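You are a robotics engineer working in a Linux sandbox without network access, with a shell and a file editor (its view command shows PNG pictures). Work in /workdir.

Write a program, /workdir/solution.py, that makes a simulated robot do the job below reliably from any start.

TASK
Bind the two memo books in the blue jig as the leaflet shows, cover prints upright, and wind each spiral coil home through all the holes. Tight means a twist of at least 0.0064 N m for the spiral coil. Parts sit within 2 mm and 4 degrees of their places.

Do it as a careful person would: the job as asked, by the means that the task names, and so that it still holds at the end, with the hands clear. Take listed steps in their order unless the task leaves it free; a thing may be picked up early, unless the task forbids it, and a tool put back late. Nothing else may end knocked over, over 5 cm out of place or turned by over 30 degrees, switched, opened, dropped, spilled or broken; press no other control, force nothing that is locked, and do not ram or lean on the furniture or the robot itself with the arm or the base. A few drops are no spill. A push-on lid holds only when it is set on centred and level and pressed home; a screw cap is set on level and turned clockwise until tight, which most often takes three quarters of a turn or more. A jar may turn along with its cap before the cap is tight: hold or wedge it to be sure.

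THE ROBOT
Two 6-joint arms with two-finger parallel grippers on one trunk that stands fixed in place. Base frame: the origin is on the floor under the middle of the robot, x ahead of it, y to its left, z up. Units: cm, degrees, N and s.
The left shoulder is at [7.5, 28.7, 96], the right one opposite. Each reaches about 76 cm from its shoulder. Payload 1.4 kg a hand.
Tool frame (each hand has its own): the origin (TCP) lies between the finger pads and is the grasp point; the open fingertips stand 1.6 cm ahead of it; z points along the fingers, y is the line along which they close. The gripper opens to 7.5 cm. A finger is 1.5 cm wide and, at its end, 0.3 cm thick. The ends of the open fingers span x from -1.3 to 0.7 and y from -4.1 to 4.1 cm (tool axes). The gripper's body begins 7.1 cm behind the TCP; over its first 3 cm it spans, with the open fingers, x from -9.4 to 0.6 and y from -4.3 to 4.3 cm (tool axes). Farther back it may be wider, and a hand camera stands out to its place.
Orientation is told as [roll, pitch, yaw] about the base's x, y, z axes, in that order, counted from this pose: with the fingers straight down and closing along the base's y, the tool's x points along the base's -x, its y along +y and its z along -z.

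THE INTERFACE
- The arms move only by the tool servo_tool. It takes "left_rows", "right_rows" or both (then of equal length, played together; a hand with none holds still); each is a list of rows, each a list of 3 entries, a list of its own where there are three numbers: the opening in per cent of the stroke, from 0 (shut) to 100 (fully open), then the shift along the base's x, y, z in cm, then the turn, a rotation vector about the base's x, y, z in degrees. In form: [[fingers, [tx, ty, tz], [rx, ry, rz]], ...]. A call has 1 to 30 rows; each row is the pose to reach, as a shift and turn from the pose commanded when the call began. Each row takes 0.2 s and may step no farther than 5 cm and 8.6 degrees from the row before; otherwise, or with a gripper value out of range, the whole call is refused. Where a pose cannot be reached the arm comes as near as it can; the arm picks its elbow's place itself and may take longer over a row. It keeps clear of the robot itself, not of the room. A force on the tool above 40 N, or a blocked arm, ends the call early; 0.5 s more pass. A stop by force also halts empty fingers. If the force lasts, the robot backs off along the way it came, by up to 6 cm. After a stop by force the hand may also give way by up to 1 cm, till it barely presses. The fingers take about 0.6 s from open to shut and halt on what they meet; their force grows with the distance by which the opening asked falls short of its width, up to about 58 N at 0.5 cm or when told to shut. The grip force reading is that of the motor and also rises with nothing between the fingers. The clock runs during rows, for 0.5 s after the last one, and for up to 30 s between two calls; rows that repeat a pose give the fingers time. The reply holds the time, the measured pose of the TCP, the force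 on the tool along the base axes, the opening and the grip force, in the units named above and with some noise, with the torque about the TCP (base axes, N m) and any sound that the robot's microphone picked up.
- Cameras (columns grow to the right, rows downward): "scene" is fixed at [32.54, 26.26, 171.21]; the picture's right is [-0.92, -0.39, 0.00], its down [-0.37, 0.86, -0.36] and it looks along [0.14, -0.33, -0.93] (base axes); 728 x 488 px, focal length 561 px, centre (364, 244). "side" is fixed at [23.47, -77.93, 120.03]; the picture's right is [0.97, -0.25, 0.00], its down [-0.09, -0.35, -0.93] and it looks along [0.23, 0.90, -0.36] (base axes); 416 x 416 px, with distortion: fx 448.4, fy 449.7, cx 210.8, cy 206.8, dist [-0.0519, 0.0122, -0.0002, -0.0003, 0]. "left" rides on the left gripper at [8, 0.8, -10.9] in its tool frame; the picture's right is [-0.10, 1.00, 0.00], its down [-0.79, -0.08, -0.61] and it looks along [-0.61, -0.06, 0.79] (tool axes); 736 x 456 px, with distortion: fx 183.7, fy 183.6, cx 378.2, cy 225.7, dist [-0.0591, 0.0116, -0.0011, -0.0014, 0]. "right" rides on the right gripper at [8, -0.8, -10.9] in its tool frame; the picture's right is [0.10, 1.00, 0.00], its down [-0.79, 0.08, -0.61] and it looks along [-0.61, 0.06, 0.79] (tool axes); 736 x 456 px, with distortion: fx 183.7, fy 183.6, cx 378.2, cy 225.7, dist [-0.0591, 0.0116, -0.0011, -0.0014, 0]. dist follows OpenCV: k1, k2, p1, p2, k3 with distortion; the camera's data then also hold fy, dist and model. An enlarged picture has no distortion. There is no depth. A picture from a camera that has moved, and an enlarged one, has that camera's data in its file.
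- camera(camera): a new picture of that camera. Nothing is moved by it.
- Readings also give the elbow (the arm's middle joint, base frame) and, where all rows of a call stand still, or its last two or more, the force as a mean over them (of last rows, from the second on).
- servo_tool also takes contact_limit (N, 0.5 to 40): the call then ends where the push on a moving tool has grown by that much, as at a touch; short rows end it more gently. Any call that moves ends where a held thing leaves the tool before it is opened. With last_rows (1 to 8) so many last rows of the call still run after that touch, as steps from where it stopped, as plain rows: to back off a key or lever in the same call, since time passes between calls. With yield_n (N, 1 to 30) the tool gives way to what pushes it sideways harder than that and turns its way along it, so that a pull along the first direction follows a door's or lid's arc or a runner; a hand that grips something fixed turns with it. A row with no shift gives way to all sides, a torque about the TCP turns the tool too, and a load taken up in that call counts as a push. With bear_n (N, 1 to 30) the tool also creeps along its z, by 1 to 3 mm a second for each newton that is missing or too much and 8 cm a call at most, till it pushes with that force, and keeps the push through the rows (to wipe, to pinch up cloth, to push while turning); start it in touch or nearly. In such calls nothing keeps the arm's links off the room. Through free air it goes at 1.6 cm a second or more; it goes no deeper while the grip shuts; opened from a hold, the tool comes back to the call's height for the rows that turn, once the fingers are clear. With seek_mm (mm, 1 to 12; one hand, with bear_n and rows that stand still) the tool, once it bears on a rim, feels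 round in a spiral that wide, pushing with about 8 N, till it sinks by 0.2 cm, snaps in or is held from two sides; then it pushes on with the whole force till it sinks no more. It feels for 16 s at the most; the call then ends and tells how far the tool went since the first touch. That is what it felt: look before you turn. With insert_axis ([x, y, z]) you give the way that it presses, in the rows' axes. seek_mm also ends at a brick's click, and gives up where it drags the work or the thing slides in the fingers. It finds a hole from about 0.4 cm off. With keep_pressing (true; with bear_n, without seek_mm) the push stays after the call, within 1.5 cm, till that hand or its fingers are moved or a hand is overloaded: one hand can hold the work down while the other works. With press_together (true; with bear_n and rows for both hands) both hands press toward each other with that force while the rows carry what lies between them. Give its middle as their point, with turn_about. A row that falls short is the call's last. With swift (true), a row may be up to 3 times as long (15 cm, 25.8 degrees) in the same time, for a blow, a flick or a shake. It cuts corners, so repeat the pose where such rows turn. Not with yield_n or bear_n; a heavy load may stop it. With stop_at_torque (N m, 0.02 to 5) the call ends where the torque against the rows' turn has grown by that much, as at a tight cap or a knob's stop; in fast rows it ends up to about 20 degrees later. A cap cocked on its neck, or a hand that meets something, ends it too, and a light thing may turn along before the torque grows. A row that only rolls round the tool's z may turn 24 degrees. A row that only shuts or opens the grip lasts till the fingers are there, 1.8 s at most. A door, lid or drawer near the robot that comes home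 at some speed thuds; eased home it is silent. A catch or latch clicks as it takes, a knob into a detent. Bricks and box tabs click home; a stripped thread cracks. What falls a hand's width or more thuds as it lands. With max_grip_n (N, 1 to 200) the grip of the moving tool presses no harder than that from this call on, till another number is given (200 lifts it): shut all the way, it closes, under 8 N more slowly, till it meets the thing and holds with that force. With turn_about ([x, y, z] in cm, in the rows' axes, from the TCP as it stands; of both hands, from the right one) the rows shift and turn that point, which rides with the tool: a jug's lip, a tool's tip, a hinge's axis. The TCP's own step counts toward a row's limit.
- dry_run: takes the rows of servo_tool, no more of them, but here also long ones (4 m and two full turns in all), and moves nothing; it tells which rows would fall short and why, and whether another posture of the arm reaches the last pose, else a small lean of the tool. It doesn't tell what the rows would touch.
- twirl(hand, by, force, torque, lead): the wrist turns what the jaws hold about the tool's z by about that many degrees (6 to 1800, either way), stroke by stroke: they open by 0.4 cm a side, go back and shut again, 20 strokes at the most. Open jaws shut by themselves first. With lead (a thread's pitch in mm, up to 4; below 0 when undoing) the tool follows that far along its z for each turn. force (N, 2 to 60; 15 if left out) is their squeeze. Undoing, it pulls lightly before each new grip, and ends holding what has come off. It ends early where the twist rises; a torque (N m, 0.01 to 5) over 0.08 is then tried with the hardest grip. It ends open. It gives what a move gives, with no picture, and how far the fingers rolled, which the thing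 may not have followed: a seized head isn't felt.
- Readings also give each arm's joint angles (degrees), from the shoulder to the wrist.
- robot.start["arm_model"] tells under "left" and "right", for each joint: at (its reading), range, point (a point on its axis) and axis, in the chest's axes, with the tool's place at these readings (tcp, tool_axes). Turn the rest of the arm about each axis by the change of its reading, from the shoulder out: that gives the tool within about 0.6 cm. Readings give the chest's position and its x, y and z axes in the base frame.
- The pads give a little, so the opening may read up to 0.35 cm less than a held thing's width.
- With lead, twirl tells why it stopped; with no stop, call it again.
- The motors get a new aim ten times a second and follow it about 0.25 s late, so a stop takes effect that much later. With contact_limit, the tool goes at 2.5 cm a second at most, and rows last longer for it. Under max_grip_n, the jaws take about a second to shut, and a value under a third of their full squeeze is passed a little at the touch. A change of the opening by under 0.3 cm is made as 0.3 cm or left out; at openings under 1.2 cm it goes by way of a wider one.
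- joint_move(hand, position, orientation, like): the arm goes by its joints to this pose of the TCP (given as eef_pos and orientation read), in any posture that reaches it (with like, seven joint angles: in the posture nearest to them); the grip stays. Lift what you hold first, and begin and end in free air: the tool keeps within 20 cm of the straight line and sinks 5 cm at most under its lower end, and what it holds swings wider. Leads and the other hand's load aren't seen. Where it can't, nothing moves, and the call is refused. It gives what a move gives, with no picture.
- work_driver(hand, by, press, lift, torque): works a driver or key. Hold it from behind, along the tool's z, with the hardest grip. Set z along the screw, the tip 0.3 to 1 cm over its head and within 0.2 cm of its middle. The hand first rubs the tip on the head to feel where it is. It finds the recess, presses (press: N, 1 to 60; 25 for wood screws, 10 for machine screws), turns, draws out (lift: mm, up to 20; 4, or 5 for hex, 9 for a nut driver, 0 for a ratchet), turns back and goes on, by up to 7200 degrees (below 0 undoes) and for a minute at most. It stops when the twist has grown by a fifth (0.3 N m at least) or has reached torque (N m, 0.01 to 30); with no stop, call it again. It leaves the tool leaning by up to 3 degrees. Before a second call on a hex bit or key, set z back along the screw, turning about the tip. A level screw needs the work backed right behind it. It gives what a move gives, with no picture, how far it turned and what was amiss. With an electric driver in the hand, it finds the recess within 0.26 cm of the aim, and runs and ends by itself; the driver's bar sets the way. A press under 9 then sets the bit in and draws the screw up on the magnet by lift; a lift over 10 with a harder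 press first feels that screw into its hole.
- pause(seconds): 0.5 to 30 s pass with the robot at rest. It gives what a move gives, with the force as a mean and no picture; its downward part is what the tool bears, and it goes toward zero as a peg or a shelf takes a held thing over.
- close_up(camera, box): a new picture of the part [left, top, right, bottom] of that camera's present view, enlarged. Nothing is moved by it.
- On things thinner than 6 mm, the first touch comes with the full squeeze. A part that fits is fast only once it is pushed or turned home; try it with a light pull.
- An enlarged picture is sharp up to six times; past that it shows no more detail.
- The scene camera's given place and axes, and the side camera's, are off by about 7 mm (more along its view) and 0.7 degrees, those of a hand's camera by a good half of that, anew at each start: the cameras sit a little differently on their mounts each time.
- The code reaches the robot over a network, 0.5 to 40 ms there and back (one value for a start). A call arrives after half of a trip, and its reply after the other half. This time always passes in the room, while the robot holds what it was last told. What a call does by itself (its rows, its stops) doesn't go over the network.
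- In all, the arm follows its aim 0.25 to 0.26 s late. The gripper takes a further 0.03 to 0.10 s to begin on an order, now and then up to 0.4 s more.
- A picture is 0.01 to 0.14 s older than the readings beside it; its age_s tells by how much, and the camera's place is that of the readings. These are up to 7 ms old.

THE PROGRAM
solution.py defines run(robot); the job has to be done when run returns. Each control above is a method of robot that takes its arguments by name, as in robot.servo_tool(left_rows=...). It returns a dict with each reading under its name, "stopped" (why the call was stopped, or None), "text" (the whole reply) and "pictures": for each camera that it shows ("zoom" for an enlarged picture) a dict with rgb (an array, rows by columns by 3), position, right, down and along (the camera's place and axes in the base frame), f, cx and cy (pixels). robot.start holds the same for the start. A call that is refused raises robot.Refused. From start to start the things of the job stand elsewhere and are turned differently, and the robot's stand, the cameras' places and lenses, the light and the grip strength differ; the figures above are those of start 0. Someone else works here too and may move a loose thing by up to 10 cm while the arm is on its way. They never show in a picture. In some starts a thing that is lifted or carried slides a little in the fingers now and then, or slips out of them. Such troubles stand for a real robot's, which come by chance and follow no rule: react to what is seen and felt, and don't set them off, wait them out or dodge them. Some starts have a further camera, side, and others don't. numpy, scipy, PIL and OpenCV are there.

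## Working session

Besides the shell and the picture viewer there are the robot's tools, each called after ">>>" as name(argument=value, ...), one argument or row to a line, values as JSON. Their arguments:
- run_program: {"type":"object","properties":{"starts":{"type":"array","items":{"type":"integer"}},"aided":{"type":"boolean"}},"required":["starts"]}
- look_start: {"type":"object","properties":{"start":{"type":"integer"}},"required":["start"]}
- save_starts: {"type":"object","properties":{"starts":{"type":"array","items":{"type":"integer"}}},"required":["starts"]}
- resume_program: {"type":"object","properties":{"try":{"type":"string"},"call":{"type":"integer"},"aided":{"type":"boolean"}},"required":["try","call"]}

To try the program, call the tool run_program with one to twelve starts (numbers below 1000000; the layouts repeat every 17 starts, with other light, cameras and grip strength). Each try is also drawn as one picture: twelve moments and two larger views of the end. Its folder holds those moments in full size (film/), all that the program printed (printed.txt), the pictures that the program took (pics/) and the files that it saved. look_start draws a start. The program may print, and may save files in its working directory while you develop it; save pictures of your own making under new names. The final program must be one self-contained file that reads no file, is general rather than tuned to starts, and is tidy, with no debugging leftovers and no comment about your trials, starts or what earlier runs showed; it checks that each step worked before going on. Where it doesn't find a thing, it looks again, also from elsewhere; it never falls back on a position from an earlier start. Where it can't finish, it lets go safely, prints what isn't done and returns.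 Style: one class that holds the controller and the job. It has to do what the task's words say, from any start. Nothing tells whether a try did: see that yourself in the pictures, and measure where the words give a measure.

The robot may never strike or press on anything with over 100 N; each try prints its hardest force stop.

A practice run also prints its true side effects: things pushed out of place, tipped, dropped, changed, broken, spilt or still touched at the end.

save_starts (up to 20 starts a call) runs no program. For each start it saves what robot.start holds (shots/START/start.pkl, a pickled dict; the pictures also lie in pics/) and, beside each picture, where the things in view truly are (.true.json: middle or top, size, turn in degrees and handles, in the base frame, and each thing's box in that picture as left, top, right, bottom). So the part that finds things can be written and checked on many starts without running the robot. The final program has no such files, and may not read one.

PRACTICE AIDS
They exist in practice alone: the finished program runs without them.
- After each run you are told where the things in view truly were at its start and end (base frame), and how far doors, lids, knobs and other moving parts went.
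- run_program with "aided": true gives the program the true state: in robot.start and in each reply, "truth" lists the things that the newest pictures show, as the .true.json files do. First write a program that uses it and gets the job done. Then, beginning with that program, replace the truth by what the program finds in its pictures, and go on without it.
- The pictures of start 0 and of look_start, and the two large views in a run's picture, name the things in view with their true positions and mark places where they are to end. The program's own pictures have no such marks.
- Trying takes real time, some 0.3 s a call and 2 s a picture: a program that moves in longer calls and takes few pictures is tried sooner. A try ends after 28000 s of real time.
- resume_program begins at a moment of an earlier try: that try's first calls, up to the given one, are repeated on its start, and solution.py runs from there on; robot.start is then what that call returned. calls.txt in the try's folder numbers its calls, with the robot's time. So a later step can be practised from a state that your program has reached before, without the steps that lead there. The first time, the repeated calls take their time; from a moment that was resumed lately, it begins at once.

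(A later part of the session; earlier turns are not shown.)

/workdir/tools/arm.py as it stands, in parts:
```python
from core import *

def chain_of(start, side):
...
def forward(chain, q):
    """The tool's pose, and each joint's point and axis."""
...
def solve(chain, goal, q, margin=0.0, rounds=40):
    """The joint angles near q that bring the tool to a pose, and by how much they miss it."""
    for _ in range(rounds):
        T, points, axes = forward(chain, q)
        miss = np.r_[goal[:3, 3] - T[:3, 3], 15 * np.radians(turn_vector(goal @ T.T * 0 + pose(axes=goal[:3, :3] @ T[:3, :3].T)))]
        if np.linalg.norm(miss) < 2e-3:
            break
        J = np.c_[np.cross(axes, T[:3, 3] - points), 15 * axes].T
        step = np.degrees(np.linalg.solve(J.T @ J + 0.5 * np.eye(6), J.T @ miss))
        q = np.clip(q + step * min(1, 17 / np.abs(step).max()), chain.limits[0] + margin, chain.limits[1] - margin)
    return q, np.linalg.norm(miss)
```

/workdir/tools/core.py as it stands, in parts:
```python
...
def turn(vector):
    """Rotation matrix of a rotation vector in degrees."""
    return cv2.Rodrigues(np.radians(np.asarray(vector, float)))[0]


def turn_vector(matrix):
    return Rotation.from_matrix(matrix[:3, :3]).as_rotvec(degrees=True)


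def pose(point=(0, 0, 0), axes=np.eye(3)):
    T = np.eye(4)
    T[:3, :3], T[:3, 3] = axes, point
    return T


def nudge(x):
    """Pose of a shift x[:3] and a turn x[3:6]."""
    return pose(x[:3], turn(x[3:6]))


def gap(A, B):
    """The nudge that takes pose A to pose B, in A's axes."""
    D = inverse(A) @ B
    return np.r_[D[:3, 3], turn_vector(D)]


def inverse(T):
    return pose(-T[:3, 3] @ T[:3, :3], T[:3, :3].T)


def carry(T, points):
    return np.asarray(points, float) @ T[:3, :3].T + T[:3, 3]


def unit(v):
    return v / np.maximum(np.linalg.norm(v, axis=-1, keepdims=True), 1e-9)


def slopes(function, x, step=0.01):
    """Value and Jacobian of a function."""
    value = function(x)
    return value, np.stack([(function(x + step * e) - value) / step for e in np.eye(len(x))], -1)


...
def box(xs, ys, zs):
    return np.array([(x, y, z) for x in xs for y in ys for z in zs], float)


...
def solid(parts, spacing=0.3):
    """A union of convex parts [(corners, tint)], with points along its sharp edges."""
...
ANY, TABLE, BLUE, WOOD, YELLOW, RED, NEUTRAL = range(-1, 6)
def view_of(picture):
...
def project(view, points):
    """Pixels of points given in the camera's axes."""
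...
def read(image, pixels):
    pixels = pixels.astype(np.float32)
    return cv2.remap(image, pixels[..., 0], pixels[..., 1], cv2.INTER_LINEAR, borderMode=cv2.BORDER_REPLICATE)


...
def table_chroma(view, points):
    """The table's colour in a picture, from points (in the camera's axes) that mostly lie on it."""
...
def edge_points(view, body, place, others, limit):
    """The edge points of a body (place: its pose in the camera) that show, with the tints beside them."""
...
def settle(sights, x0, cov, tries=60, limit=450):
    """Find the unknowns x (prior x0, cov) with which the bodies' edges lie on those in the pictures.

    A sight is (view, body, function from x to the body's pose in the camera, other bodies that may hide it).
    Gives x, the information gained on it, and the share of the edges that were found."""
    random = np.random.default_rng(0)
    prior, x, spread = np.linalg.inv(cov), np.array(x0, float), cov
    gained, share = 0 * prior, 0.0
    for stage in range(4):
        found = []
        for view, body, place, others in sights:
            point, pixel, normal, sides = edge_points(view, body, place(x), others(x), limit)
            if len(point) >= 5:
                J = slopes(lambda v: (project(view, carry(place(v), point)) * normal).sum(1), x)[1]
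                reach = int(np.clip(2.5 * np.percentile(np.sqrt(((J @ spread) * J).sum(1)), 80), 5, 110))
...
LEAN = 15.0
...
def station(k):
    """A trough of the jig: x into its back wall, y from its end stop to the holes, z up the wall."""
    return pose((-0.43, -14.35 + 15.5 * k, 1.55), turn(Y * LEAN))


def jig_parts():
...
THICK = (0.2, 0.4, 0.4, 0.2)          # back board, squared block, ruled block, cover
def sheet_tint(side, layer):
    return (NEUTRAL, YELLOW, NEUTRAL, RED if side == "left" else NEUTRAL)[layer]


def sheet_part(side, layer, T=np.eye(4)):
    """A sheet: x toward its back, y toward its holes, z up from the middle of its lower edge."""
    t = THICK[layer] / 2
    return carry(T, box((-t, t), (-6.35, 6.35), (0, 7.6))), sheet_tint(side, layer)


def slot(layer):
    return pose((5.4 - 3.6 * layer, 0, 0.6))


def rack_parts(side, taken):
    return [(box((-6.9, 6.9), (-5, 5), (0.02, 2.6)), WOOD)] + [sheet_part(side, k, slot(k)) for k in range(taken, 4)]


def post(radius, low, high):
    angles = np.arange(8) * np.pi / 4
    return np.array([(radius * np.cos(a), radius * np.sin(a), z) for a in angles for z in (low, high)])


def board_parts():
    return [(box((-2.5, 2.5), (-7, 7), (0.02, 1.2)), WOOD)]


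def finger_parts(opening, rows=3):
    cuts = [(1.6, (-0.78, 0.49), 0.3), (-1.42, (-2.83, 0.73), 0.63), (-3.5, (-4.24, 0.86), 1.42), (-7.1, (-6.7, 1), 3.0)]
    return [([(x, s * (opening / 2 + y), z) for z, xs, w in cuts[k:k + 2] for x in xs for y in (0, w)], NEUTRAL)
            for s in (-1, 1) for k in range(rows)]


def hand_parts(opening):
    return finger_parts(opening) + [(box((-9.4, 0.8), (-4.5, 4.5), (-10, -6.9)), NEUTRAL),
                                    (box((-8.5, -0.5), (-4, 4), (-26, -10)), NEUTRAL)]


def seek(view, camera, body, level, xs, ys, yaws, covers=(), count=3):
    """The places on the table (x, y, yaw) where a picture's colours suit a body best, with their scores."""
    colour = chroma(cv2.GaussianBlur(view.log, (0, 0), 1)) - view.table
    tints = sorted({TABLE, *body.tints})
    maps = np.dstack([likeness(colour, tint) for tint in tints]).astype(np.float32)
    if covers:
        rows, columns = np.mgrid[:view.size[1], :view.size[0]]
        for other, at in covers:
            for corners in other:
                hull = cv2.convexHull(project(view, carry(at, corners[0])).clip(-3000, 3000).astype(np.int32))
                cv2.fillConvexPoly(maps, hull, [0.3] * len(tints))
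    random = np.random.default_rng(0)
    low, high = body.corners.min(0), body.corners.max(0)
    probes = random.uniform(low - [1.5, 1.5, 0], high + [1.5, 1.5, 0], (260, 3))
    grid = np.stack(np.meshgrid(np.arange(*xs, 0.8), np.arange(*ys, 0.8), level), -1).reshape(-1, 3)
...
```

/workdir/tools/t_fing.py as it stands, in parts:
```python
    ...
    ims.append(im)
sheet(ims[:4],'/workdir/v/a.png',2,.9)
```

```bash
cd /workdir/tools; python3 - <<'E'
core=open('core.py').read()
arm=open('arm.py').read().replace("from core import *\n","\n\n# ---------------------------------------------------------------- arms\n").replace("turn_vector(goal @ T.T * 0 + pose(axes=goal[:3, :3] @ T[:3, :3].T))","turn_vector(goal[:3, :3] @ T[:3, :3].T)")
open('base.py','w').write(core+arm)
E
cat > bind.py <<'E'
from base import *

SIDES = ("left", "right")
OUTWARD = {"left": 1, "right": -1}
OTHER = {"left": "right", "right": "left"}
DOWN = np.diag([-1.0, 1, -1])
DEAD_BAND = np.array([0.28, 1.1, 0.8, 0.85, 0.68, 0.6])
WANDER = 0.45
LENS = np.array([8, 0, -10.9])


def leaning(heading, pitch):
    """Tool axes with the fingers turned from straight down toward a heading."""
    return turn(Z * heading) @ turn(-Y * pitch) @ DOWN


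def blend(A, B, count):
    step = gap(A, B)
    return [A @ nudge(step * (k + 1) / count) for k in range(count)]


def shifted(T, shift):
    return pose(shift) @ T


class Trouble(Exception):
    pass


class Binder:
    def __init__(self, robot):
        self.robot, self.now = robot, dict(robot.start)
        self.arms, self.things, self.slots = {}, {}, {}
        self.x, self.cov = np.zeros(0), np.zeros((0, 0))
        self.taken = dict.fromkeys(SIDES, 0)
        self.laid = dict.fromkeys(SIDES, 0)
        self.pegged = [-4, 4]
        for side in SIDES:
            lens = view_of(robot.start["pictures"][side])
            self.arms[side] = Record(chain=chain_of(robot.start, side), lead=np.zeros(6), opening=7.5, lens=lens,
                                     mount=inverse(self.reading(side)) @ lens.place, table=None)
            self.arms[side].seen = self.joints(side)
            self.unknown(side, [2] * 5 + [4] + [WANDER] * 6 + [0.4] * 3)
            self.unknown(side + " mount", [0.3] * 6)

    # ------------------------------------------------------------ what is believed

    def unknown(self, name, spread):
        if name not in self.slots:
            self.slots[name] = slice(len(self.x), len(self.x) + len(spread))
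            self.x, self.cov = np.pad(self.x, (0, len(spread))), np.pad(self.cov, (0, len(spread)))
        s = self.slots[name]
        self.x[s] = self.cov[s] = self.cov[:, s] = 0
        self.loosen(name, spread)

    def loosen(self, name, spread):
        self.cov[self.slots[name], self.slots[name]] += np.diag(np.square(spread))

    def expect(self, name, parts, place, spread, holder=None):
        self.things[name] = Record(body=solid(parts), place=place, holder=holder)
        self.unknown(name, spread)

    def where(self, name, x=None):
        x = self.x if x is None else x
        thing = self.things[name]
        place = thing.place @ nudge(x[self.slots[name]])
        return self.tool(thing.holder, x) @ place if thing.holder else place

    def reading(self, side):
        angles = Rotation.from_euler("xyz", self.now[side + "_orientation"], degrees=True)
        return pose(self.now[side + "_eef_pos"], angles.as_matrix() @ DOWN)

    def joints(self, side):
        chain = self.arms[side].chain
        key = (*self.now[side + "_eef_pos"], *self.now[side + "_orientation"])
        if getattr(chain, "key", None) != key:
            chain.key, chain.q = key, solve(chain, self.reading(side), np.array(self.now[side + "_joint angles"])[chain.used], -3)[0]
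        return chain.q

    def kept(self, side, q):
        """How much of the arm's local error, as last seen, still holds at q."""
        return np.exp(-np.sum((q - self.arms[side].seen) ** 2) / 55 ** 2)

    def true_chain(self, side, q, x=None):
        chain, e = self.arms[side].chain, (self.x if x is None else x)[self.slots[side]]
        return Record(at=chain.at - e[:6] - self.kept(side, q) * e[6:12], points=chain.points + e[12:],
                      tool=shifted(chain.tool, e[12:]), axes=chain.axes, limits=chain.limits)

    def tool(self, side, x=None, q=None):
        q = self.joints(side) if q is None else q
        return forward(self.true_chain(side, q, x), q)[0]

    def camera(self, side, x=None):
        x = self.x if x is None else x
        return self.tool(side, x) @ self.arms[side].mount @ nudge(x[self.slots[side + " mount"]])

    def age(self, side):
        arm, q = self.arms[side], self.joints(side)
        if np.abs(q - arm.seen).max() > 0.15:
            kept, s = self.kept(side, q), slice(self.slots[side].start + 6, self.slots[side].start + 12)
            self.x[s] *= kept
            self.cov[s] *= kept
            self.cov[:, s] *= kept
            self.cov[s, s] += np.eye(6) * (WANDER ** 2 * (1 - kept ** 2) + 0.06 ** 2)
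            arm.seen = q

    # ------------------------------------------------------------ seeing

    def call(self, name, **arguments):
        reply = getattr(self.robot, name)(**arguments)
        self.now.update(reply)
        return reply

    def picture(self, side, points=None, border=2.0):
        """A picture by a hand's camera, enlarged to these points of the room if any are given."""
        arm = self.arms[side]
        if points is None:
            view = view_of(self.call("camera", camera=side)["pictures"][side])
        else:
            seen = carry(inverse(self.camera(side)), points)
            seen = seen[seen[:, 2] > np.maximum(2, 0.4 * np.abs(seen[:, :2]).max(1))]
            if not len(seen):
                return self.picture(side)
            pixels, rim = project(arm.lens, seen), border * arm.lens.f / seen[:, 2:]
            low = np.clip((pixels - rim).min(0), 0, arm.lens.size - 60)
            high = np.clip((pixels + rim).max(0), low + 60, arm.lens.size)
            view = view_of(self.call("close_up", camera=side, box=[*map(float, low), *map(float, high)])["pictures"]["zoom"])
        if arm.table is None:
            ground = np.array([(x, y, 74) for x in np.arange(32, 56, 0.7) for y in np.arange(-20, 30, 0.7)])
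            arm.table = table_chroma(view, carry(inverse(view.place), ground))
        view.table, view.side = arm.table, side
        for each in SIDES:
            self.age(each)
        return view

    def trough(self, side, x=None):
        return self.where("jig", x) @ station(1 if side == "left" else 0)

    def seat(self, side, layer):
        return self.trough(side) @ pose((-sum(THICK[:layer]) - THICK[layer] / 2, 6.4, 0))

    def scenery(self, without=()):
        """The bodies on the table and the hands, with their poses."""
        found = {name: (thing.body, self.where(name)) for name, thing in self.things.items()}
        for side in SIDES:
            found[side + " hand"] = (solid(hand_parts(self.now[side + "_opening"]), 99), self.tool(side))
            if self.laid[side]:
                stack = box((-sum(THICK[:self.laid[side]]), 0), (0, 12.75), (0, 7.6))
                found[side + " stack"] = (solid([(stack, sheet_tint(side, self.laid[side] - 1))], 99), self.trough(side))
        return [item for name, item in found.items() if name not in without]

    def weigh(self, view, body, place, others, least=0.3, near=None):
        """Fit a body to a picture, starting from its believed pose, and take the result into the belief."""
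        def seen(x):
            return inverse(self.camera(view.side, x)) @ place(x)
        T0, C = seen(self.x), inverse(self.camera(view.side))
        pivot = pose(body.point.mean(0))
        H = slopes(lambda x: gap(T0 @ pivot, seen(x) @ pivot), self.x)[1]
        rough = np.diag(np.square([0.015] * 3 + [0.1] * 3))
        spread = H @ self.cov @ H.T + rough
        search = 1.5 * spread + 4 * rough
        if near is not None:
            search = np.linalg.inv(np.linalg.inv(search) + np.diag(1 / np.square(near)))
        hiding = [(other, C @ at, 0.25) for other, at in others]
        v, G, share = settle([(view, body, lambda v: T0 @ pivot @ nudge(v) @ inverse(pivot), lambda v: hiding)], np.zeros(6), search)
        pull = (G + np.linalg.inv(search)) @ v
        mix = np.linalg.inv(np.eye(6) + G @ spread)
        surprise = float(v @ np.linalg.solve(spread + 4 * rough, v))
        good = share >= least and surprise < 60
        self.note_fit(view, body, T0, T0 @ pivot @ nudge(v) @ inverse(pivot), hiding, v, G, share, surprise, good)
        if good:
            gain = self.cov @ H.T @ mix
            self.x = self.x + gain @ pull
            self.cov = self.cov - gain @ G @ H @ self.cov
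            self.cov = (self.cov + self.cov.T) / 2
        return good

    def note_fit(self, *a):
        pass

    def spot(self, view, name, **options):
        return self.weigh(view, self.things[name].body, lambda x: self.where(name, x), self.scenery([name]), **options)

    def look(self, side, *names, border=2.5):
        """Measure these things with a hand's camera; tells whether all of them were found."""
        points = np.vstack([carry(self.where(name), self.things[name].body.point[::5]) for name in names])
        view = self.picture(side, points, border)
        return all([self.spot(view, name) for name in names])

    def look_at_fingers(self, side):
        fingers = solid(finger_parts(self.now[side + "_opening"], 2), 0.12)
        keep = (fingers.point[:, 2] > -3.2) & (np.abs(fingers.along[:, 2]) + (fingers.point[:, 2] > 1.5) > 0.3)
        for name in ("point", "along", "one", "other", "tint"):
            setattr(fingers, name, getattr(fingers, name)[keep])
        view = self.picture(side, carry(self.tool(side), fingers.point), 1.2)
        return self.weigh(view, fingers, lambda x: self.tool(side, x), [])

    def discover(self, view, name, parts, xs, ys, yaws):
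        """Search a picture for a thing on the table, and measure it."""
        camera = self.camera(view.side)
        level = self.where("jig")[2, 3] if "jig" in self.things else 74.0
        covers = [(hand_parts(self.now[view.side + "_opening"])[:6], inverse(camera) @ self.tool(view.side))]
        known = self.things.get(name)
        for score, x, y, yaw in seek(view, camera, solid(parts), level, xs, ys, yaws, covers):
            if score > 0.42:
                self.expect(name, parts, pose((x, y, level), turn(Z * yaw)), [3, 3, 0.15, 0.1, 0.1, 2 if name == "jig" else 8])
                if self.spot(view, name, least=0.4, near=[1, 1, 1, 4, 4, 6]):
                    return True
        self.things.pop(name, None)
        return False

    # ------------------------------------------------------------ moving

    def angles(self, side, goal, q=None, margin=2.0):
        """The joint readings at which the tool truly has a pose, and by how much they miss it."""
        q = self.joints(side) if q is None else q
        for _ in range(2):
            q, miss = solve(self.true_chain(side, q), goal, q, margin)
        return q, miss

    def drive(self, side, path, openings=None, **options):
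        """Play joint angles as rows, with each joint led by its dead band. Tells why it stopped, if it did."""
        arm = self.arms[side]
        openings = [arm.opening] * len(path) if openings is None else openings
        last, lead = self.joints(side), arm.lead
        aims, turned = [(last + lead, forward(arm.chain, last + lead)[0], arm.opening, last)], last
        for q, opening in zip(path, openings):
            moved = np.abs(q - turned) > 0.05
            lead, turned = np.where(moved, np.sign(q - turned) * DEAD_BAND, lead), np.where(moved, q, turned)
            before, step = aims[-1], gap(aims[-1][1], forward(arm.chain, q + lead)[0])
            count = int(1 + max(np.linalg.norm(step[:3]) / 4.2, np.linalg.norm(step[3:]) / 7.5))
            for k in np.arange(1, count + 1) / count:
                aim = before[0] + k * (q + lead - before[0])
                aims.append((aim, forward(arm.chain, aim)[0], opening, q))
        for first in range(0, len(aims) - 1, 30):
            origin, part = aims[first][1], aims[first + 1:first + 31]
            rows = [[float(np.clip(opening / 0.075, 0, 100)), (T[:3, 3] - origin[:3, 3]).tolist(),
                     turn_vector(T[:3, :3] @ origin[:3, :3].T).tolist()] for _, T, opening, _ in part]
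            stopped = self.call("servo_tool", **{side + "_rows": rows}, **options)["stopped"]
            arm.opening = part[-1][2]
            arm.lead = np.zeros(6) if stopped else part[-1][0] - self.joints(side)
            if stopped:
                return stopped
        arm.lead = np.clip(arm.lead, -DEAD_BAND, DEAD_BAND)
        return None

    def grip(self, side, opening, force=200):
        self.arms[side].opening = opening
        rows = [[opening / 0.075, [0, 0, 0], [0, 0, 0]]] * 2
        self.call("servo_tool", **{side + "_rows": rows}, max_grip_n=force)
        return self.now[side + "_opening"]

    def trace(self, side, poses, q=None):
        """Joint angles along a list of poses, and the worst miss."""
        path, worst = [], 0
        for T in poses:
            q, miss = self.angles(side, T, q)
            path.append(q)
            worst = max(worst, miss)
        return path, worst

    def line(self, side, *goals, step=0.8, **options):
        poses = [self.tool(side)]
        for goal in goals:
            way = gap(poses[-1], goal)
            poses += blend(poses[-1], goal, int(1 + max(np.linalg.norm(way[:3]), np.linalg.norm(way[3:]) / 4) / step))
        return self.drive(side, self.trace(side, poses[1:])[0], **options)

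    def home_in(self, side, goal, point=(0, 0, 0), within=0.15, tries=5):
        """Correct the arm until a point of the tool is where the goal puts it."""
        arm = self.arms[side]
        for _ in range(tries):
            miss = gap(self.tool(side) @ pose(point), goal @ pose(point))
            if np.linalg.norm(miss[:3]) < within and np.linalg.norm(miss[3:]) < 1:
                return True
            q, wanted = self.joints(side), self.angles(side, goal)[0]
            self.drive(side, [np.where(np.abs(wanted - q) > 0.07, wanted, q)])
        return False

    def obstacles(self, side, without=()):
        """What a hand has to keep clear of: bodies with their poses."""
        found = self.scenery([side + " hand", side + " load", *without])
        found.append((solid([(box((-30, 18), (-60, 60), (60, 93)), ANY)], 99), np.eye(4)))
        if "jig" in self.things:
            room = [box((-60, 40), (-70, 70), (-9, 0)), box((-90, -20), (39.5, 80), (0, 90)),
                    [(x, y, z) for y in (-35, 35) for x, z in ((4.5, 0), (24, 27), (40, 0))]]
            found.append((solid([(corners, ANY) for corners in room], 99), self.where("jig")))
        if "peg board" in self.things and "coils" not in without:
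            found += [(solid([(post(0.95, 0, 11), ANY)], 99), self.where("peg board") @ pose(Y * y)) for y in self.pegged]
        return found

    def outline(self, side, opening=None):
        """Points on a hand and what it holds, in the tool's axes."""
        opening = self.now[side + "_opening"] if opening is None else opening
        lens = carry(self.arms[side].mount, box((-1.5, 1.5), (-1.5, 1.5), (-1.5, 1.5)))
        hand = solid(hand_parts(opening) + [(lens, ANY)], 1.2)
        points = [hand.point, hand.corners, np.linspace((0, 0, -11), LENS, 8)]
        if side + " load" in self.things:
            load = self.things[side + " load"].body
            points.append(carry(inverse(self.tool(side)) @ self.where(side + " load"), load.point[::3]))
        return np.vstack(points)

    @staticmethod
    def room_left(points, poses, obstacles):
        """About the least distance of moving points from the obstacles."""
        points, least = np.vstack([carry(T, points) for T in poses]), np.inf
        for body, place in obstacles:
            local = carry(inverse(place), points)
            least = min(least, *((local @ p[:, :3].T + p[:, 3]).max(1).min() for p in body.planes))
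        return least

    def travel(self, side, goal):
        """Go to a pose through free air, over whatever stands in the way."""
        q0, points, obstacles = self.joints(side), self.outline(side), self.obstacles(side)
        q1, miss = self.angles(side, goal, self.arms[side].chain.at)
        if miss > 1:
            raise Trouble("a pose is out of the %s arm's reach" % side)
        ends = [self.tool(side), self.tool(side, q=q1)]
        need = min(2.0, self.room_left(points, ends, obstacles) - 0.15)
        best = None
        for up0, up1 in sorted(((a, b) for a in (0, 4, 8, 13) for b in (0, 4, 8, 13)), key=sum):
            stops = [q0] + [self.angles(side, shifted(T, (-0.3 * up, 0, up)), q)[0]
                            for T, q, up in zip(ends, (q0, q1), (up0, up1)) if up] + [q1]
            path = [q for a, b in zip(stops, stops[1:]) for q in np.linspace(a, b, 2 + int(np.linalg.norm(b - a) / 4.5))[1:]]
            room = self.room_left(points, [self.tool(side, q=q) for q in path], obstacles)
            if best is None or room > best[0]:
                best = room, path
            if room >= need:
                break
        self.note("travel", side, "room", best[0], "need", need, up0, up1, "q", q1)
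        if best[0] < min(need, 0.3):
            raise Trouble("no free way for the %s arm" % side)
        stopped = self.drive(side, best[1])
        if stopped:
            self.note("stopped", stopped)
        return stopped

    def note(self, *a):
        pass

    def viewpoint(self, side, point, target, below=14):
        """The pose at a point from which the camera sees a target clear of the fingers."""
        way, pitch = target - point, 0
        heading = np.degrees(np.arctan2(way[1], way[0]))
        for _ in range(4):
            ray = target - carry(pose(point, leaning(heading, pitch)), LENS)
            pitch = np.degrees(np.arctan2(np.hypot(*ray[:2]), -ray[2])) + below - 33
        return pose(point, leaning(heading, pitch))

    def stand_by(self, side, shift=(0, 0, 0)):
        """Wait out of the other hand's way, with a view of the jig."""
        jig = self.where("jig")[:3, 3]
        point = np.array([max(jig[0] - 22, 32), jig[1] + 16 * OUTWARD[side], jig[2] + 27]) + shift
        self.travel(side, self.viewpoint(side, point, jig + (0, -2 * OUTWARD[side], 4)))

    # ------------------------------------------------------------ the job

    def survey(self):
        for side in SIDES:
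            self.travel(side, pose((35, 13 * OUTWARD[side], 102), leaning(0, 28)))
        for side in SIDES:
            view = self.picture(side)
            self.look_at_fingers(side)
            if "jig" not in self.things:
                self.discover(view, "jig", jig_parts(), (35, 75), (-20, 30), (-6, 0, 6))
            else:
                self.spot(view, "jig")
        jig = self.where("jig")[:3, 3]
        for side in SIDES:
            out = OUTWARD[side]
            self.travel(side, pose(jig + (-9, 9 * out, 20), turn(-Y * 20) @ leaning(-90 * out, 30)))
            self.look(side, "jig", border=5)
            self.grip(side, 2.4)
            self.look_at_fingers(side)
            self.stand_by(side)
            view = self.picture(side)
            self.spot(view, "jig")
            xs, yaws = (jig[0] - 28, jig[0] + 2), np.arange(-63, 64, 9)
            self.discover(view, side + " rack", rack_parts(side, 0), xs, jig[1] + np.sort(np.array([5, 38]) * out), yaws)
            if "peg board" not in self.things:
                self.discover(view, "peg board", board_parts(), xs, jig[1] + np.array([-25, 25]), yaws)

    def plan_sheet(self, side, layer):
        """The grasp (in the sheet's axes) and the tilt that suit both the rack and the jig."""
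        out, best = OUTWARD[side], None
        hand = self.outline(side, 2.4)
        rack = self.where(side + " rack") @ slot(layer)
        at_rack, at_jig = self.obstacles(side, [side + " rack"]), self.obstacles(side, ["jig", side + " stack"])
        for tilt in (-14, -10, -18, -22):
            seat = self.seat(side, layer) @ pose(axes=turn(Y * (tilt - LEAN)))
            for lean in (28, 35, 20):
                for along in (1, 0, 2, -1, 3, -2, 4, -3):
                    grasp = pose((0, along * out, 7.1), leaning(-90 * out, lean))
                    there = [rack @ grasp, shifted(rack @ grasp, 4 * Z)]
                    here = [seat @ grasp, shifted(seat @ grasp, (1.5, 0, 4)), shifted(seat @ grasp, (3.5, 0, 1.5))]
                    room = min(self.room_left(hand, there, at_rack), self.room_left(hand, here, at_jig))
                    cost = 3 * max(0, 1.8 - room) + abs(tilt + 14) / 8 + abs(lean - 28) / 15 + abs(along - 1) / 5
                    if best is None or cost < best[0]:
                        cost += 10 * self.trace(side, there + here, self.arms[side].chain.at)[1]
                        if best is None or cost < best[0]:
                            best = cost, grasp, tilt, (lean, along, room)
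        self.note("plan", side, layer, best[0], best[2:])
        return best[1:3]

    def fetch_sheet(self, side, layer):
        name = side + " rack"
        grasp, tilt = self.plan_sheet(side, layer)
        self.grip(side, 2.4)
        goal = lambda up: shifted(self.where(name) @ slot(layer) @ grasp, up * Z)
        self.travel(side, goal(5))
        self.loosen(name, [0.15, 0.15, 0, 0, 0, 1])
        self.look(side, name)
        self.line(side, goal(2.6))
        self.look(side, name)
        self.line(side, goal(0), step=0.6)
        self.home_in(side, goal(0), within=0.2, tries=3)
        held = inverse(self.tool(side)) @ self.where(name) @ slot(layer)
        self.mark("closing", side)
        width = self.grip(side, 0, 25)
        self.note("width", width, "held", gap(inverse(grasp), held))
        normal = Y * np.sign(held[1, 0])
        held = pose(held[:3, 3] * (1, 0, 1), np.c_[normal, unit(held[:3, 1] * (1, 0, 1)), np.cross(normal, unit(held[:3, 1] * (1, 0, 1)))])
        self.expect(side + " load", [sheet_part(side, layer)], held, [0.05, 0.15, 0.15, 1, 0.7, 0.7], side)
        self.taken[side] = layer + 1
        self.things[name].body = solid(rack_parts(side, layer + 1))
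        self.line(side, shifted(self.tool(side), 4 * Z), step=0.6)
        self.mark("lifted", side)
        return tilt

    def mark(self, *a):
        pass

    def set_sheet(self, side, layer, tilt):
        load, thick = side + " load", THICK[layer]

        def goal(front, up):
            """The tool's pose with the sheet's rear lower edge so far from its seat."""
            edge = self.seat(side, layer) @ pose((thick / 2 - front, 0, up), turn(Y * (tilt - LEAN))) @ pose(-X * thick / 2)
            return edge @ inverse(self.where(load)) @ self.tool(side)

        self.travel(side, goal(1.5, 5.5))
        self.loosen(load, [0.02, 0.2, 0.2, 2, 0.3, 0.3])
        for front, up in ((0.5, 4), None), :
            pass
E
echo
```

```text
(no output)
```

```bash
cd /workdir/tools; python3 - <<'E'
s=open('bind.py').read()
i=s.index("        self.travel(side, goal(1.5, 5.5))")
s=s[:i]+'''        slant = np.radians(LEAN - tilt)
        free = 1.24 - sum(THICK[:layer]) - thick / np.cos(slant)
        floor = max(thick * np.sin(slant), 0.64 - free / np.tan(slant))
        self.travel(side, goal(1.5, 5.5))
        self.loosen(load, [0.02, 0.2, 0.2, 2, 0.3, 0.3])
        self.look(side, "jig")
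        self.line(side, goal(0.7, 3.6))
        self.look(side, "jig", load)
        self.look(OTHER[side], "jig", load)
        self.mark("over", side)
        self.home_in(side, goal(0.35, 3.3), point=(inverse(self.tool(side)) @ self.where(load))[:3, 3])
        self.line(side, goal(-0.05, 2.2), goal(-0.15, floor - 0.15), step=0.4)
        self.note("down", gap(self.seat(side, layer), self.where(load)), "floor", floor)
        self.mark("down", side)
        axes, seat = self.tool(side)[:3, :3], self.seat(side, layer)
        back = np.array([0, OUTWARD[side], 0])
        along = (inverse(seat) @ self.tool(side) @ pose(1.6 * Z))[1, 3]

        def fingertip(offset, front, up, y=along):
            return pose(carry(seat, (-front, y, up)) - axes @ (back * offset + 1.6 * Z), axes)

        self.grip(side, 1.25)
        self.things.pop(load)
        last = np.arcsin((1.4 - thick) / 6.7)
        arc = [fingertip(-0.62, thick / 2 + r * np.sin(a), r * np.cos(a))
               for a, r in zip(np.linspace(slant, last, 4)[1:], (6.2, 6.5, 6.7))]
        self.line(side, *arc, fingertip(-0.62, 0.9 - thick / 2, 7.8), fingertip(-0.62, 1.5, 9.3), step=0.5)
        self.laid[side] = layer + 1
        self.mark("laid", side)
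        self.grip(side, 0, 25)
        self.line(side, fingertip(0.3, 1.8, 8, 0), fingertip(0.3, 1.1, 3.4, 0), step=1.0)
        self.line(side, fingertip(0.3, thick / 2 - 0.3, 3.2, 0), fingertip(0.3, thick / 2 - 0.3, 2.9, -0.2), step=0.3)
        self.note("pressed", carry(inverse(seat) @ self.tool(side), 0.3 * back + 1.6 * Z), self.now[side + "_ft_force"])
        self.line(side, fingertip(0.3, 1.3, 3.4, 0), fingertip(0.3, 2.2, 9.5, 0), step=1.0)
        self.mark("pressed", side)

    def work(self):
        self.survey()
        for layer in range(4):
            for side in SIDES:
                self.mark("sheet", side)
                self.set_sheet(side, layer, self.fetch_sheet(side, layer))
                self.stand_by(side)
'''
open('bind.py','w').write(s)
E
cat > wrap.py <<'E'
import pickle, time, os
import bind
from bind import *
np.set_printoptions(precision=2,suppress=True,linewidth=220)
KEEP=('arms','things','slots','x','cov','taken','laid','pegged','n','k')
class Dbg(Binder):
    n=0;k=0;truthful=True
    def __init__(s,robot,state=None):
        if state is None:super().__init__(robot)
        else:
            s.robot=robot;s.__dict__.update(pickle.load(open(state,'rb')));s.now.update(robot.start)
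    def call(s,name,**a):
        s.n+=1;r=super().call(name,**a)
        if r.get('stopped') or 'sound' in str(r.keys()) or 'hear' in r['text']:print('   call',s.n,name,'STOP',r.get('stopped'),{k:v for k,v in r.items() if 'sound' in k})
        return r
    def note(s,*a):print('  ',*[np.round(v,2) if isinstance(v,(float,np.floating)) else v for v in a])
    def note_fit(s,view,body,T0,T,hiding,v,G,share,surprise,good):
        s.k+=1;im=((view.rgb/255.)**.75*255).astype('u1')
        for TT,col in((T0,(255,255,0)),(T,(255,0,0) if good else (255,0,255))):
            for u,w in edge_points(view,body,TT,hiding,600 if TT is T else 150)[1]:cv2.circle(im,(int(round(u)),int(round(w))),1,col,-1)
        cv2.putText(im,str(s.k),(5,25),0,.9,(255,255,255),2)
        cv2.imwrite(f'fit{s.k:03d}.jpg',im[...,::-1])
        name=next((n for n,t in s.things.items() if t.body is body),'other')
        print(f'   fit{s.k} {view.side[0]} {name}',v,'sd',np.sqrt(np.diag(np.linalg.inv(G+np.eye(6)*.05))),f'share {share:.2f} surprise {surprise:.0f}','' if good else 'BAD')
    def save(s):
        pickle.dump({k:v for k,v in s.__dict__.items() if k!='robot'}|{'now':{k:v for k,v in s.now.items() if k!='pictures'}},open(f'state{s.n}.pkl','wb'))
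    def mark(s,what,side):
        print(f'== {what} {side} call {s.n} t={s.now["time"]}');s.save()
        if s.truthful and what in('down','laid','pressed','coil'):s.peek(what,side)
    def peek(s,what,side,name='jig'):
        v=s.picture(OTHER[side],carry(s.trough(side),box((-2,1),(-1,15),(0,12))),1)
        cv2.imwrite(f'peek{s.n:03d}_{what}.jpg',v.rgb[...,::-1])
        J=s.where('jig')[:3,3]
        for t in s.now.get('truth',[]):
            if np.abs(np.array(t['centre'][:2])-s.trough(side)[:2,3]-[0,7]).max()<8:print('      truth',t['name'],t['centre'],t.get('yaw'),t.get('tilt'))
E
cat > ../solution.py <<'E'
import sys; sys.path.insert(0,'/workdir/tools')
from wrap import *
def run(robot):
    d=Dbg(robot);d.survey()
    for n in d.things:print(n,gap(np.eye(4),d.where(n)))
    for side in SIDES:
        d.mark('sheet',side);d.set_sheet(side,0,d.fetch_sheet(side,0));d.stand_by(side)
E
cat > fm.py <<'E'
import sys,glob,cv2,numpy as np
# fm.py run cols scale pattern|numbers...
run=sorted(glob.glob(f'/workdir/runs/{sys.argv[1]}*'))[0];cols=int(sys.argv[2]);sc=float(sys.argv[3]);fs=[]
for a in sys.argv[4:]:
    if a.replace('-','').isdigit():
        r=[int(v) for v in a.split('-')];fs+=[f'{run}/fit{k:03d}.jpg' for k in range(r[0],r[-1]+1)]
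    else:fs+=sorted(glob.glob(f'{run}/{a}'))
M=[]
for f in fs:
    im=cv2.imread(f)
    if im is None:continue
    k=min(736/im.shape[1],456/im.shape[0])*sc;im=cv2.resize(im,None,fx=k,fy=k,interpolation=cv2.INTER_AREA)
    m=np.zeros((int(456*sc)+2,int(736*sc)+2,3),'u1');m[:im.shape[0],:im.shape[1]]=im;M.append(m)
M+=[M[0]*0]*(-len(M)%cols)
cv2.imwrite('/workdir/v/a.png',np.vstack([np.hstack(M[i:i+cols]) for i in range(0,len(M),cols)]))
E
```

```text
(no output)
```

>>> run_program(
  starts=[10],
  aided=true,
)

```text
start 10: the program crashed; ended at 18 s after 12 calls; force stops 0; side effects: none; picture: runs/011_start10/film.png
truly, at the start (base frame, cm): back board middle [42.5, 27.4, 78.4], turned -106.0 degrees; squared block middle [39.1, 28.4, 78.4], turned -106.0 degrees; ruled block middle [35.6, 29.4, 78.4], turned -106.0 degrees; front cover middle [32.1, 30.3, 78.4], turned -106.0 degrees; back board middle [43.2, -5.5, 78.4], turned -87.0 degrees; squared block middle [39.6, -5.6, 78.4], turned -87.0 degrees; ruled block middle [36.0, -5.8, 78.4], turned -87.0 degrees; front cover middle [32.4, -6.0, 78.4], turned -87.0 degrees; spiral coil middle [37.7, 15.0, 80.1], turned -62.0 degrees; spiral coil middle [41.5, 8.0, 80.1], turned -62.0 degrees; sheet rack middle [37.3, 28.9, 75.3], turned -106.0 degrees; peg board middle [39.6, 11.5, 76.1], turned -62.0 degrees; type galley middle [41.5, -65.5, 74.4], turned -90.0 degrees; sheet rack middle [37.8, -5.7, 75.3], turned -87.0 degrees; leaflet middle [70.1, 8.8, 87.3], turned -90.0 degrees
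truly, at the end (base frame, cm): back board middle [42.5, 27.4, 78.4], turned -106.0 degrees; squared block middle [39.1, 28.4, 78.4], turned -106.0 degrees; ruled block middle [35.6, 29.4, 78.4], turned -106.0 degrees; front cover middle [32.1, 30.3, 78.4], turned -106.0 degrees; back board middle [43.2, -5.5, 78.4], turned -87.0 degrees; squared block middle [39.6, -5.6, 78.4], turned -87.0 degrees; ruled block middle [36.0, -5.8, 78.4], turned -87.0 degrees; front cover middle [32.4, -6.0, 78.4], turned -87.0 degrees; spiral coil middle [37.7, 15.0, 80.1], turned -62.0 degrees; spiral coil middle [41.5, 8.0, 80.1], turned -62.0 degrees; sheet rack middle [37.3, 28.9, 75.3], turned -106.0 degrees; sheet rack middle [37.8, -5.7, 75.3], turned -87.0 degrees; peg board middle [39.6, 11.5, 76.1], turned -62.0 degrees; parts bin middle [12.0, 64.0, 109.3], turned 0.0 degrees
   travel left room 12.74 need 2.0 0 0 q [ 34.09   0.63  96.02  59.59 105.26  30.87]
   travel right room 10.09 need 2.0 0 0 q [ 34.13   0.65  96.    59.58 105.27  30.89]
   fit1 l other [-0.11  0.06 -0.24  0.03 -0.14  0.13] sd [0.01 0.01 0.02 0.11 0.18 0.15] share 0.85 surprise 1 
   fit2 l jig [-0.42  0.12  0.33 -0.37  0.46  1.7 ] sd [0.14 0.06 0.16 0.81 1.75 0.74] share 0.55 surprise 1 
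   fit3 r other [ 0.38  0.03 -0.29 -0.24  0.27  0.33] sd [0.01 0.01 0.02 0.13 0.17 0.18] share 0.86 surprise 4 
   fit4 r jig [-3.24 -1.68 -2.66 -2.37  4.71 -0.71] sd [0.18 0.13 0.25 0.72 1.83 0.63] share 0.50 surprise 7 
   travel left room 9.64 need 2.0 0 0 q [ 12.12   7.35 109.07  37.95  64.8  -75.66]
   fit5 l jig [-0.62 -0.12 -0.51  0.53 -0.67  0.11] sd [0.02 0.04 0.05 0.23 0.3  0.09] share 0.73 surprise 2 
   fit6 l other [ 0.07  0.01 -0.01  0.17 -0.59  0.01] sd [0.02 0.   0.04 0.11 0.27 0.17] share 0.66 surprise 9 
   travel left room 9.09 need 2.0 0 0 q [  1.16 -21.65 119.29  52.38  67.73 -33.14]
   fit7 l jig [ 0.15  0.33 -0.3   0.29  0.28  0.06] sd [0.17 0.12 0.18 0.63 1.68 0.6 ] share 0.60 surprise 1 
Traceback (most recent call last):
  File "solution.py", line 4, in run
    d=Dbg(robot);d.survey()
                 ~~~~~~~~^^
  File "/workdir/tools/bind.py", line 379, in survey
    self.discover(view, side + " rack", rack_parts(side, 0), xs, jig[1] + np.sort(np.array([5, 38]) * out), yaws)
    ~~~~~~~~~~~~~^^^^^^^^^^^^^^^^^^^^^^^^^^^^^^^^^^^^^^^^^^^^^^^^^^^^^^^^^^^^^^^^^^^^^^^^^^^^^^^^^^^^^^^^^^^^^^^^
  File "/workdir/tools/bind.py", line 204, in discover
    for score, x, y, yaw in seek(view, camera, solid(parts), level, xs, ys, yaws, covers):
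                            ~~~~^^^^^^^^^^^^^^^^^^^^^^^^^^^^^^^^^^^^^^^^^^^^^^^^^^^^^^^^^
  File "/workdir/tools/base.py", line 324, in seek
    cv2.fillConvexPoly(maps, hull, [0.3] * len(tints))
    ~~~~~~~~~~~~~~~~~~^^^^^^^^^^^^^^^^^^^^^^^^^^^^^^^^
cv2.error: OpenCV(4.12.0) :-1: error: (-5:Bad argument) in function 'fillConvexPoly'
> Overload resolution failed:
>  - Scalar value for argument 'color' is longer than 4
>  - Scalar value for argument 'color' is longer than 4
```

```bash
cd /workdir/tools; python3 - <<'E'
s=open('base.py').read()
a=s.index("    if covers:\n");b=s.index("    random = np.random.default_rng(0)\n    low")
s=s[:a]+'''    hidden = np.zeros(maps.shape[:2], np.uint8)
    for corners in covers:
        cv2.fillConvexPoly(hidden, cv2.convexHull(project(view, corners).clip(-3000, 3000).astype(np.int32)), 1)
    maps[hidden > 0] = 0.3
'''+s[b:]
open('base.py','w').write(s)
s=open('bind.py').read()
s=s.replace('''        covers = [(hand_parts(self.now[view.side + "_opening"])[:6], inverse(camera) @ self.tool(view.side))]
        known = self.things.get(name)
''','''        hand = inverse(camera) @ self.tool(view.side)
        covers = [carry(hand, corners) for corners, _ in finger_parts(self.now[view.side + "_opening"])]
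''')
open('bind.py','w').write(s)
E
```

```text
(no output)
```

>>> run_program(
  starts=[10],
  aided=true,
)

```text
start 10: the program ran to its end; ended at 110 s after 75 calls; force stops 0; side effects: none; picture: runs/012_start10/film.png
truly, at the start (base frame, cm): back board middle [42.5, 27.4, 78.4], turned -106.0 degrees; squared block middle [39.1, 28.4, 78.4], turned -106.0 degrees; ruled block middle [35.6, 29.4, 78.4], turned -106.0 degrees; front cover middle [32.1, 30.3, 78.4], turned -106.0 degrees; back board middle [43.2, -5.5, 78.4], turned -87.0 degrees; squared block middle [39.6, -5.6, 78.4], turned -87.0 degrees; ruled block middle [36.0, -5.8, 78.4], turned -87.0 degrees; front cover middle [32.4, -6.0, 78.4], turned -87.0 degrees; spiral coil middle [37.7, 15.0, 80.1], turned -62.0 degrees; spiral coil middle [41.5, 8.0, 80.1], turned -62.0 degrees; sheet rack middle [37.3, 28.9, 75.3], turned -106.0 degrees; peg board middle [39.6, 11.5, 76.1], turned -62.0 degrees; type galley middle [41.5, -65.5, 74.4], turned -90.0 degrees; sheet rack middle [37.8, -5.7, 75.3], turned -87.0 degrees; leaflet middle [70.1, 8.8, 87.3], turned -90.0 degrees
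truly, at the end (base frame, cm): back board middle [52.4, 17.0, 79.3], turned -90.0 degrees; squared block middle [39.1, 28.4, 78.4], turned -106.0 degrees; ruled block middle [35.6, 29.4, 78.4], turned -106.0 degrees; front cover middle [32.1, 30.3, 78.4], turned -106.0 degrees; back board middle [52.4, 1.6, 79.3], turned -90.0 degrees; squared block middle [39.6, -5.6, 78.4], turned -87.0 degrees; ruled block middle [36.0, -5.8, 78.4], turned -87.0 degrees; front cover middle [32.4, -6.0, 78.4], turned -87.0 degrees; spiral coil middle [37.7, 15.0, 80.1], turned -62.0 degrees; spiral coil middle [41.5, 8.0, 80.1], turned -62.0 degrees; sheet rack middle [37.3, 28.8, 75.3], turned -106.0 degrees; sheet rack middle [37.8, -5.7, 75.3], turned -87.0 degrees; peg board middle [39.6, 11.5, 76.1], turned -62.0 degrees; parts bin middle [12.0, 64.0, 109.3], turned 0.0 degrees
0.2  0.07] share 0.65 surprise 2 
   fit23 l left load [ 0.01 -0.11 -0.03 -0.2  -0.26 -0.06] sd [0.05 0.53 0.72 3.31 0.39 0.29] share 0.65 surprise 1 
   fit24 r jig [ 0.08  0.08 -0.12  0.15  0.46 -0.01] sd [0.07 0.04 0.07 0.21 0.79 0.24] share 0.50 surprise 3 
   fit25 r left load [ 0.11 -0.37  0.11 -0.06  0.45  0.11] sd [0.25 0.31 0.31 0.49 0.45 0.45] share 0.80 surprise 9 
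== over left call 31 t=48.2
   down [  0.01  -0.12   0.16  -0.11 -29.08   0.21] floor 0.1
== down left call 36 t=54.1
      truth back board [50.5, 17.0, 79.4] -90.0 14
== laid left call 39 t=58.6
      truth back board [52.4, 17.0, 79.3] -90.0 15
   pressed [-0.16 -0.16  2.67] [-1.3, 0.8, 2.2]
== pressed left call 44 t=66.3
      truth back board [52.4, 17.0, 79.3] -90.0 15
   travel left room 2.72 need 1.41 0 0 q [  0.53 -21.47 118.99  52.94  67.31 -33.82]
== sheet right call 46 t=70.3
   plan right 0 0.01 (-14, (28, 1, np.float64(3.1678317518513524)))
   travel right room 2.86 need 2.0 0 0 q [ 26.39  37.13  82.04  53.15  64.07 -63.  ]
   fit26 r right rack [ 0.23  0.25  0.18  0.26  0.3  -0.08] sd [0.01 0.01 0.02 0.13 0.11 0.07] share 0.69 surprise 2 
   fit27 r right rack [ 0.03  0.06  0.02  0.08 -0.09 -0.22] sd [0.01 0.01 0.01 0.11 0.1  0.07] share 0.74 surprise 2 
== closing right call 52 t=79.1
   width 0.07 held [-0.19 -0.13  0.01 -0.44  0.5  -0.44]
== lifted right call 54 t=82.8
   travel right room 1.5 need 1.24 0 0 q [ 32.63  46.86  64.91  45.57  72.58 -56.08]
   fit28 r jig [ 0.01  0.12  0.23 -0.3  -0.14 -0.25] sd [0.01 0.02 0.05 0.18 0.18 0.07] share 0.58 surprise 3 
   fit29 r jig [-0.08 -0.04 -0.05 -0.34  0.2   0.02] sd [0.02 0.02 0.06 0.21 0.19 0.08] share 0.54 surprise 2 
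   fit30 r right load [ 0.    0.08 -0.02  0.19 -0.07 -0.25] sd [0.06 0.39 0.71 2.86 0.41 0.23] share 0.75 surprise 0 
   fit31 l jig [ 0.23  0.1  -0.28  0.26  0.39 -0.05] sd [0.06 0.05 0.07 0.24 0.49 0.21] share 0.56 surprise 4 
   fit32 l right load [ 0.05  0.14 -0.06 -0.24  0.29 -0.4 ] sd [0.22 0.31 0.28 0.47 0.4  0.41] share 0.92 surprise 4 
== over right call 59 t=86.1
   down [  0.02   0.12   0.1    0.08 -28.8   -0.2 ] floor 0.1
== down right call 65 t=92.8
      truth back board [50.5, 1.6, 79.4] -90.0 14
== laid right call 68 t=97.2
      truth back board [52.4, 1.6, 79.3] -90.0 15
   pressed [ 0.04 -0.01  3.21] [3.8, 2.2, 0.0]
== pressed right call 73 t=104.7
      truth back board [52.4, 1.6, 79.3] -90.0 15
   travel right room 2.71 need 1.53 0 0 q [ 42.49  -4.24 106.79  44.66  91.14   2.86]
```

```bash
cd /workdir; sed -n 10,48p runs/012_start10/printed.txt; python3 tools/fm.py 012 3 0.62 8-9 19-25 'peek036*' 'peek044*' 'peek065*'
```

```text
   travel left room 9.04 need 2.0 0 0 q [  1.17 -21.95 119.54  52.36  67.78 -33.  ]
   fit7 l jig [ 0.21  0.31 -0.22  0.22  0.23  0.09] sd [0.17 0.13 0.18 0.64 1.72 0.62] share 0.62 surprise 1 
   fit8 l left rack [ 0.33  0.13  0.1  -0.1   0.48  2.68] sd [0.06 0.03 0.07 0.62 0.34 0.42] share 0.76 surprise 2 
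   fit9 l peg board [ 0.17 -0.31  0.02 -0.   -0.01  1.55] sd [0.08 0.45 0.51 1.76 2.67 0.67] share 0.14 surprise 0 BAD
   fit10 l peg board [-0.78 -0.21 -0.1   0.11 -0.04 -3.41] sd [0.11 1.11 1.24 2.8  3.05 0.89] share 0.27 surprise 1 BAD
   fit11 l peg board [ 1.4  -0.32  0.07 -0.01  0.   18.88] sd [0.21 0.41 0.51 1.82 2.66 0.71] share 0.20 surprise 6 BAD
   travel right room 9.0 need 2.0 0 0 q [ 38.23  25.2   88.5   36.42  77.95 -53.25]
   fit12 r jig [ 0.21  0.6  -0.12  0.56  0.57 -0.11] sd [0.02 0.04 0.06 0.23 0.38 0.11] share 0.67 surprise 3 
   fit13 r other [ 0.07 -0.01 -0.01 -0.22 -0.64 -0.09] sd [0.02 0.   0.04 0.11 0.24 0.19] share 0.59 surprise 10 
   travel right room 8.92 need 2.0 0 0 q [ 42.17  -4.63 107.03  44.49  90.62   1.65]
   fit14 r jig [ 0.22 -0.54 -0.52 -0.41  0.42 -0.39] sd [0.24 0.16 0.23 0.68 2.03 0.77] share 0.53 surprise 1 
   fit15 r right rack [ 0.68  0.31  0.04  0.33 -0.37 -5.73] sd [0.06 0.03 0.08 0.43 0.39 0.29] share 0.62 surprise 3 
   fit16 r peg board [ 0.02  0.21 -0.12  0.02  0.03 -7.55] sd [0.61 0.19 0.67 2.06 2.24 1.82] share 0.26 surprise 1 BAD
   fit17 r peg board [ 0.47 -0.79 -0.12 -0.07  0.01  9.82] sd [0.54 0.36 0.68 2.17 2.19 1.85] share 0.29 surprise 2 BAD
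   fit18 r peg board [  0.83  -0.52  -0.03   0.07   0.01 -16.41] sd [0.69 0.12 0.72 2.63 2.63 2.3 ] share 0.17 surprise 4 BAD
jig [52.8   9.9  74.   -0.03  0.02  0.74]
left rack [ 37.7   29.29  74.03   0.01   0.03 -15.04]
right rack [38.79 -5.58 74.11  0.03 -0.03  3.28]
== sheet left call 18 t=29.5
   plan left 0 0.0 (-14, (28, 1, np.float64(4.409670895903279)))
   travel left room 2.86 need 2.0 0 0 q [  -2.68   30.64   91.54   67.59   64.89 -109.19]
   fit19 l left rack [-0.33 -0.1  -0.06 -0.22  0.1  -0.19] sd [0.01 0.01 0.02 0.17 0.13 0.08] share 0.42 surprise 1 
   fit20 l left rack [ 0.1  -0.05 -0.06 -0.   -0.09  0.04] sd [0.01 0.01 0.02 0.15 0.11 0.08] share 0.43 surprise 3 
== closing left call 24 t=40.5
   width 0.07 held [-0.06  0.08  0.1  -0.05  0.55  0.46]
== lifted left call 26 t=44.1
   travel left room 1.5 need 1.35 0 0 q [ 12.19  28.27  94.3   37.9   66.65 -75.49]
   fit21 l jig [-0.1  -0.38  0.28 -0.29 -0.33 -0.24] sd [0.01 0.02 0.05 0.23 0.19 0.06] share 0.70 surprise 2 
   fit22 l jig [-0.1  -0.06 -0.11 -0.01  0.11 -0.09] sd [0.01 0.02 0.06 0.26 0.2  0.07] share 0.65 surprise 2 
   fit23 l left load [ 0.01 -0.11 -0.03 -0.2  -0.26 -0.06] sd [0.05 0.53 0.72 3.31 0.39 0.29] share 0.65 surprise 1 
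   fit24 r jig [ 0.08  0.08 -0.12  0.15  0.46 -0.01] sd [0.07 0.04 0.07 0.21 0.79 0.24] share 0.50 surprise 3 
   fit25 r left load [ 0.11 -0.37  0.11 -0.06  0.45  0.11] sd [0.25 0.31 0.31 0.49 0.45 0.45] share 0.80 surprise 9 
== over left call 31 t=48.2
   down [  0.01  -0.12   0.16  -0.11 -29.08   0.21] floor 0.1
== down left call 36 t=54.1
      truth back board [50.5, 17.0, 79.4] -90.0 14
== laid left call 39 t=58.6
      truth back board [52.4, 17.0, 79.3] -90.0 15
   pressed [-0.16 -0.16  2.67] [-1.3, 0.8, 2.2]
```

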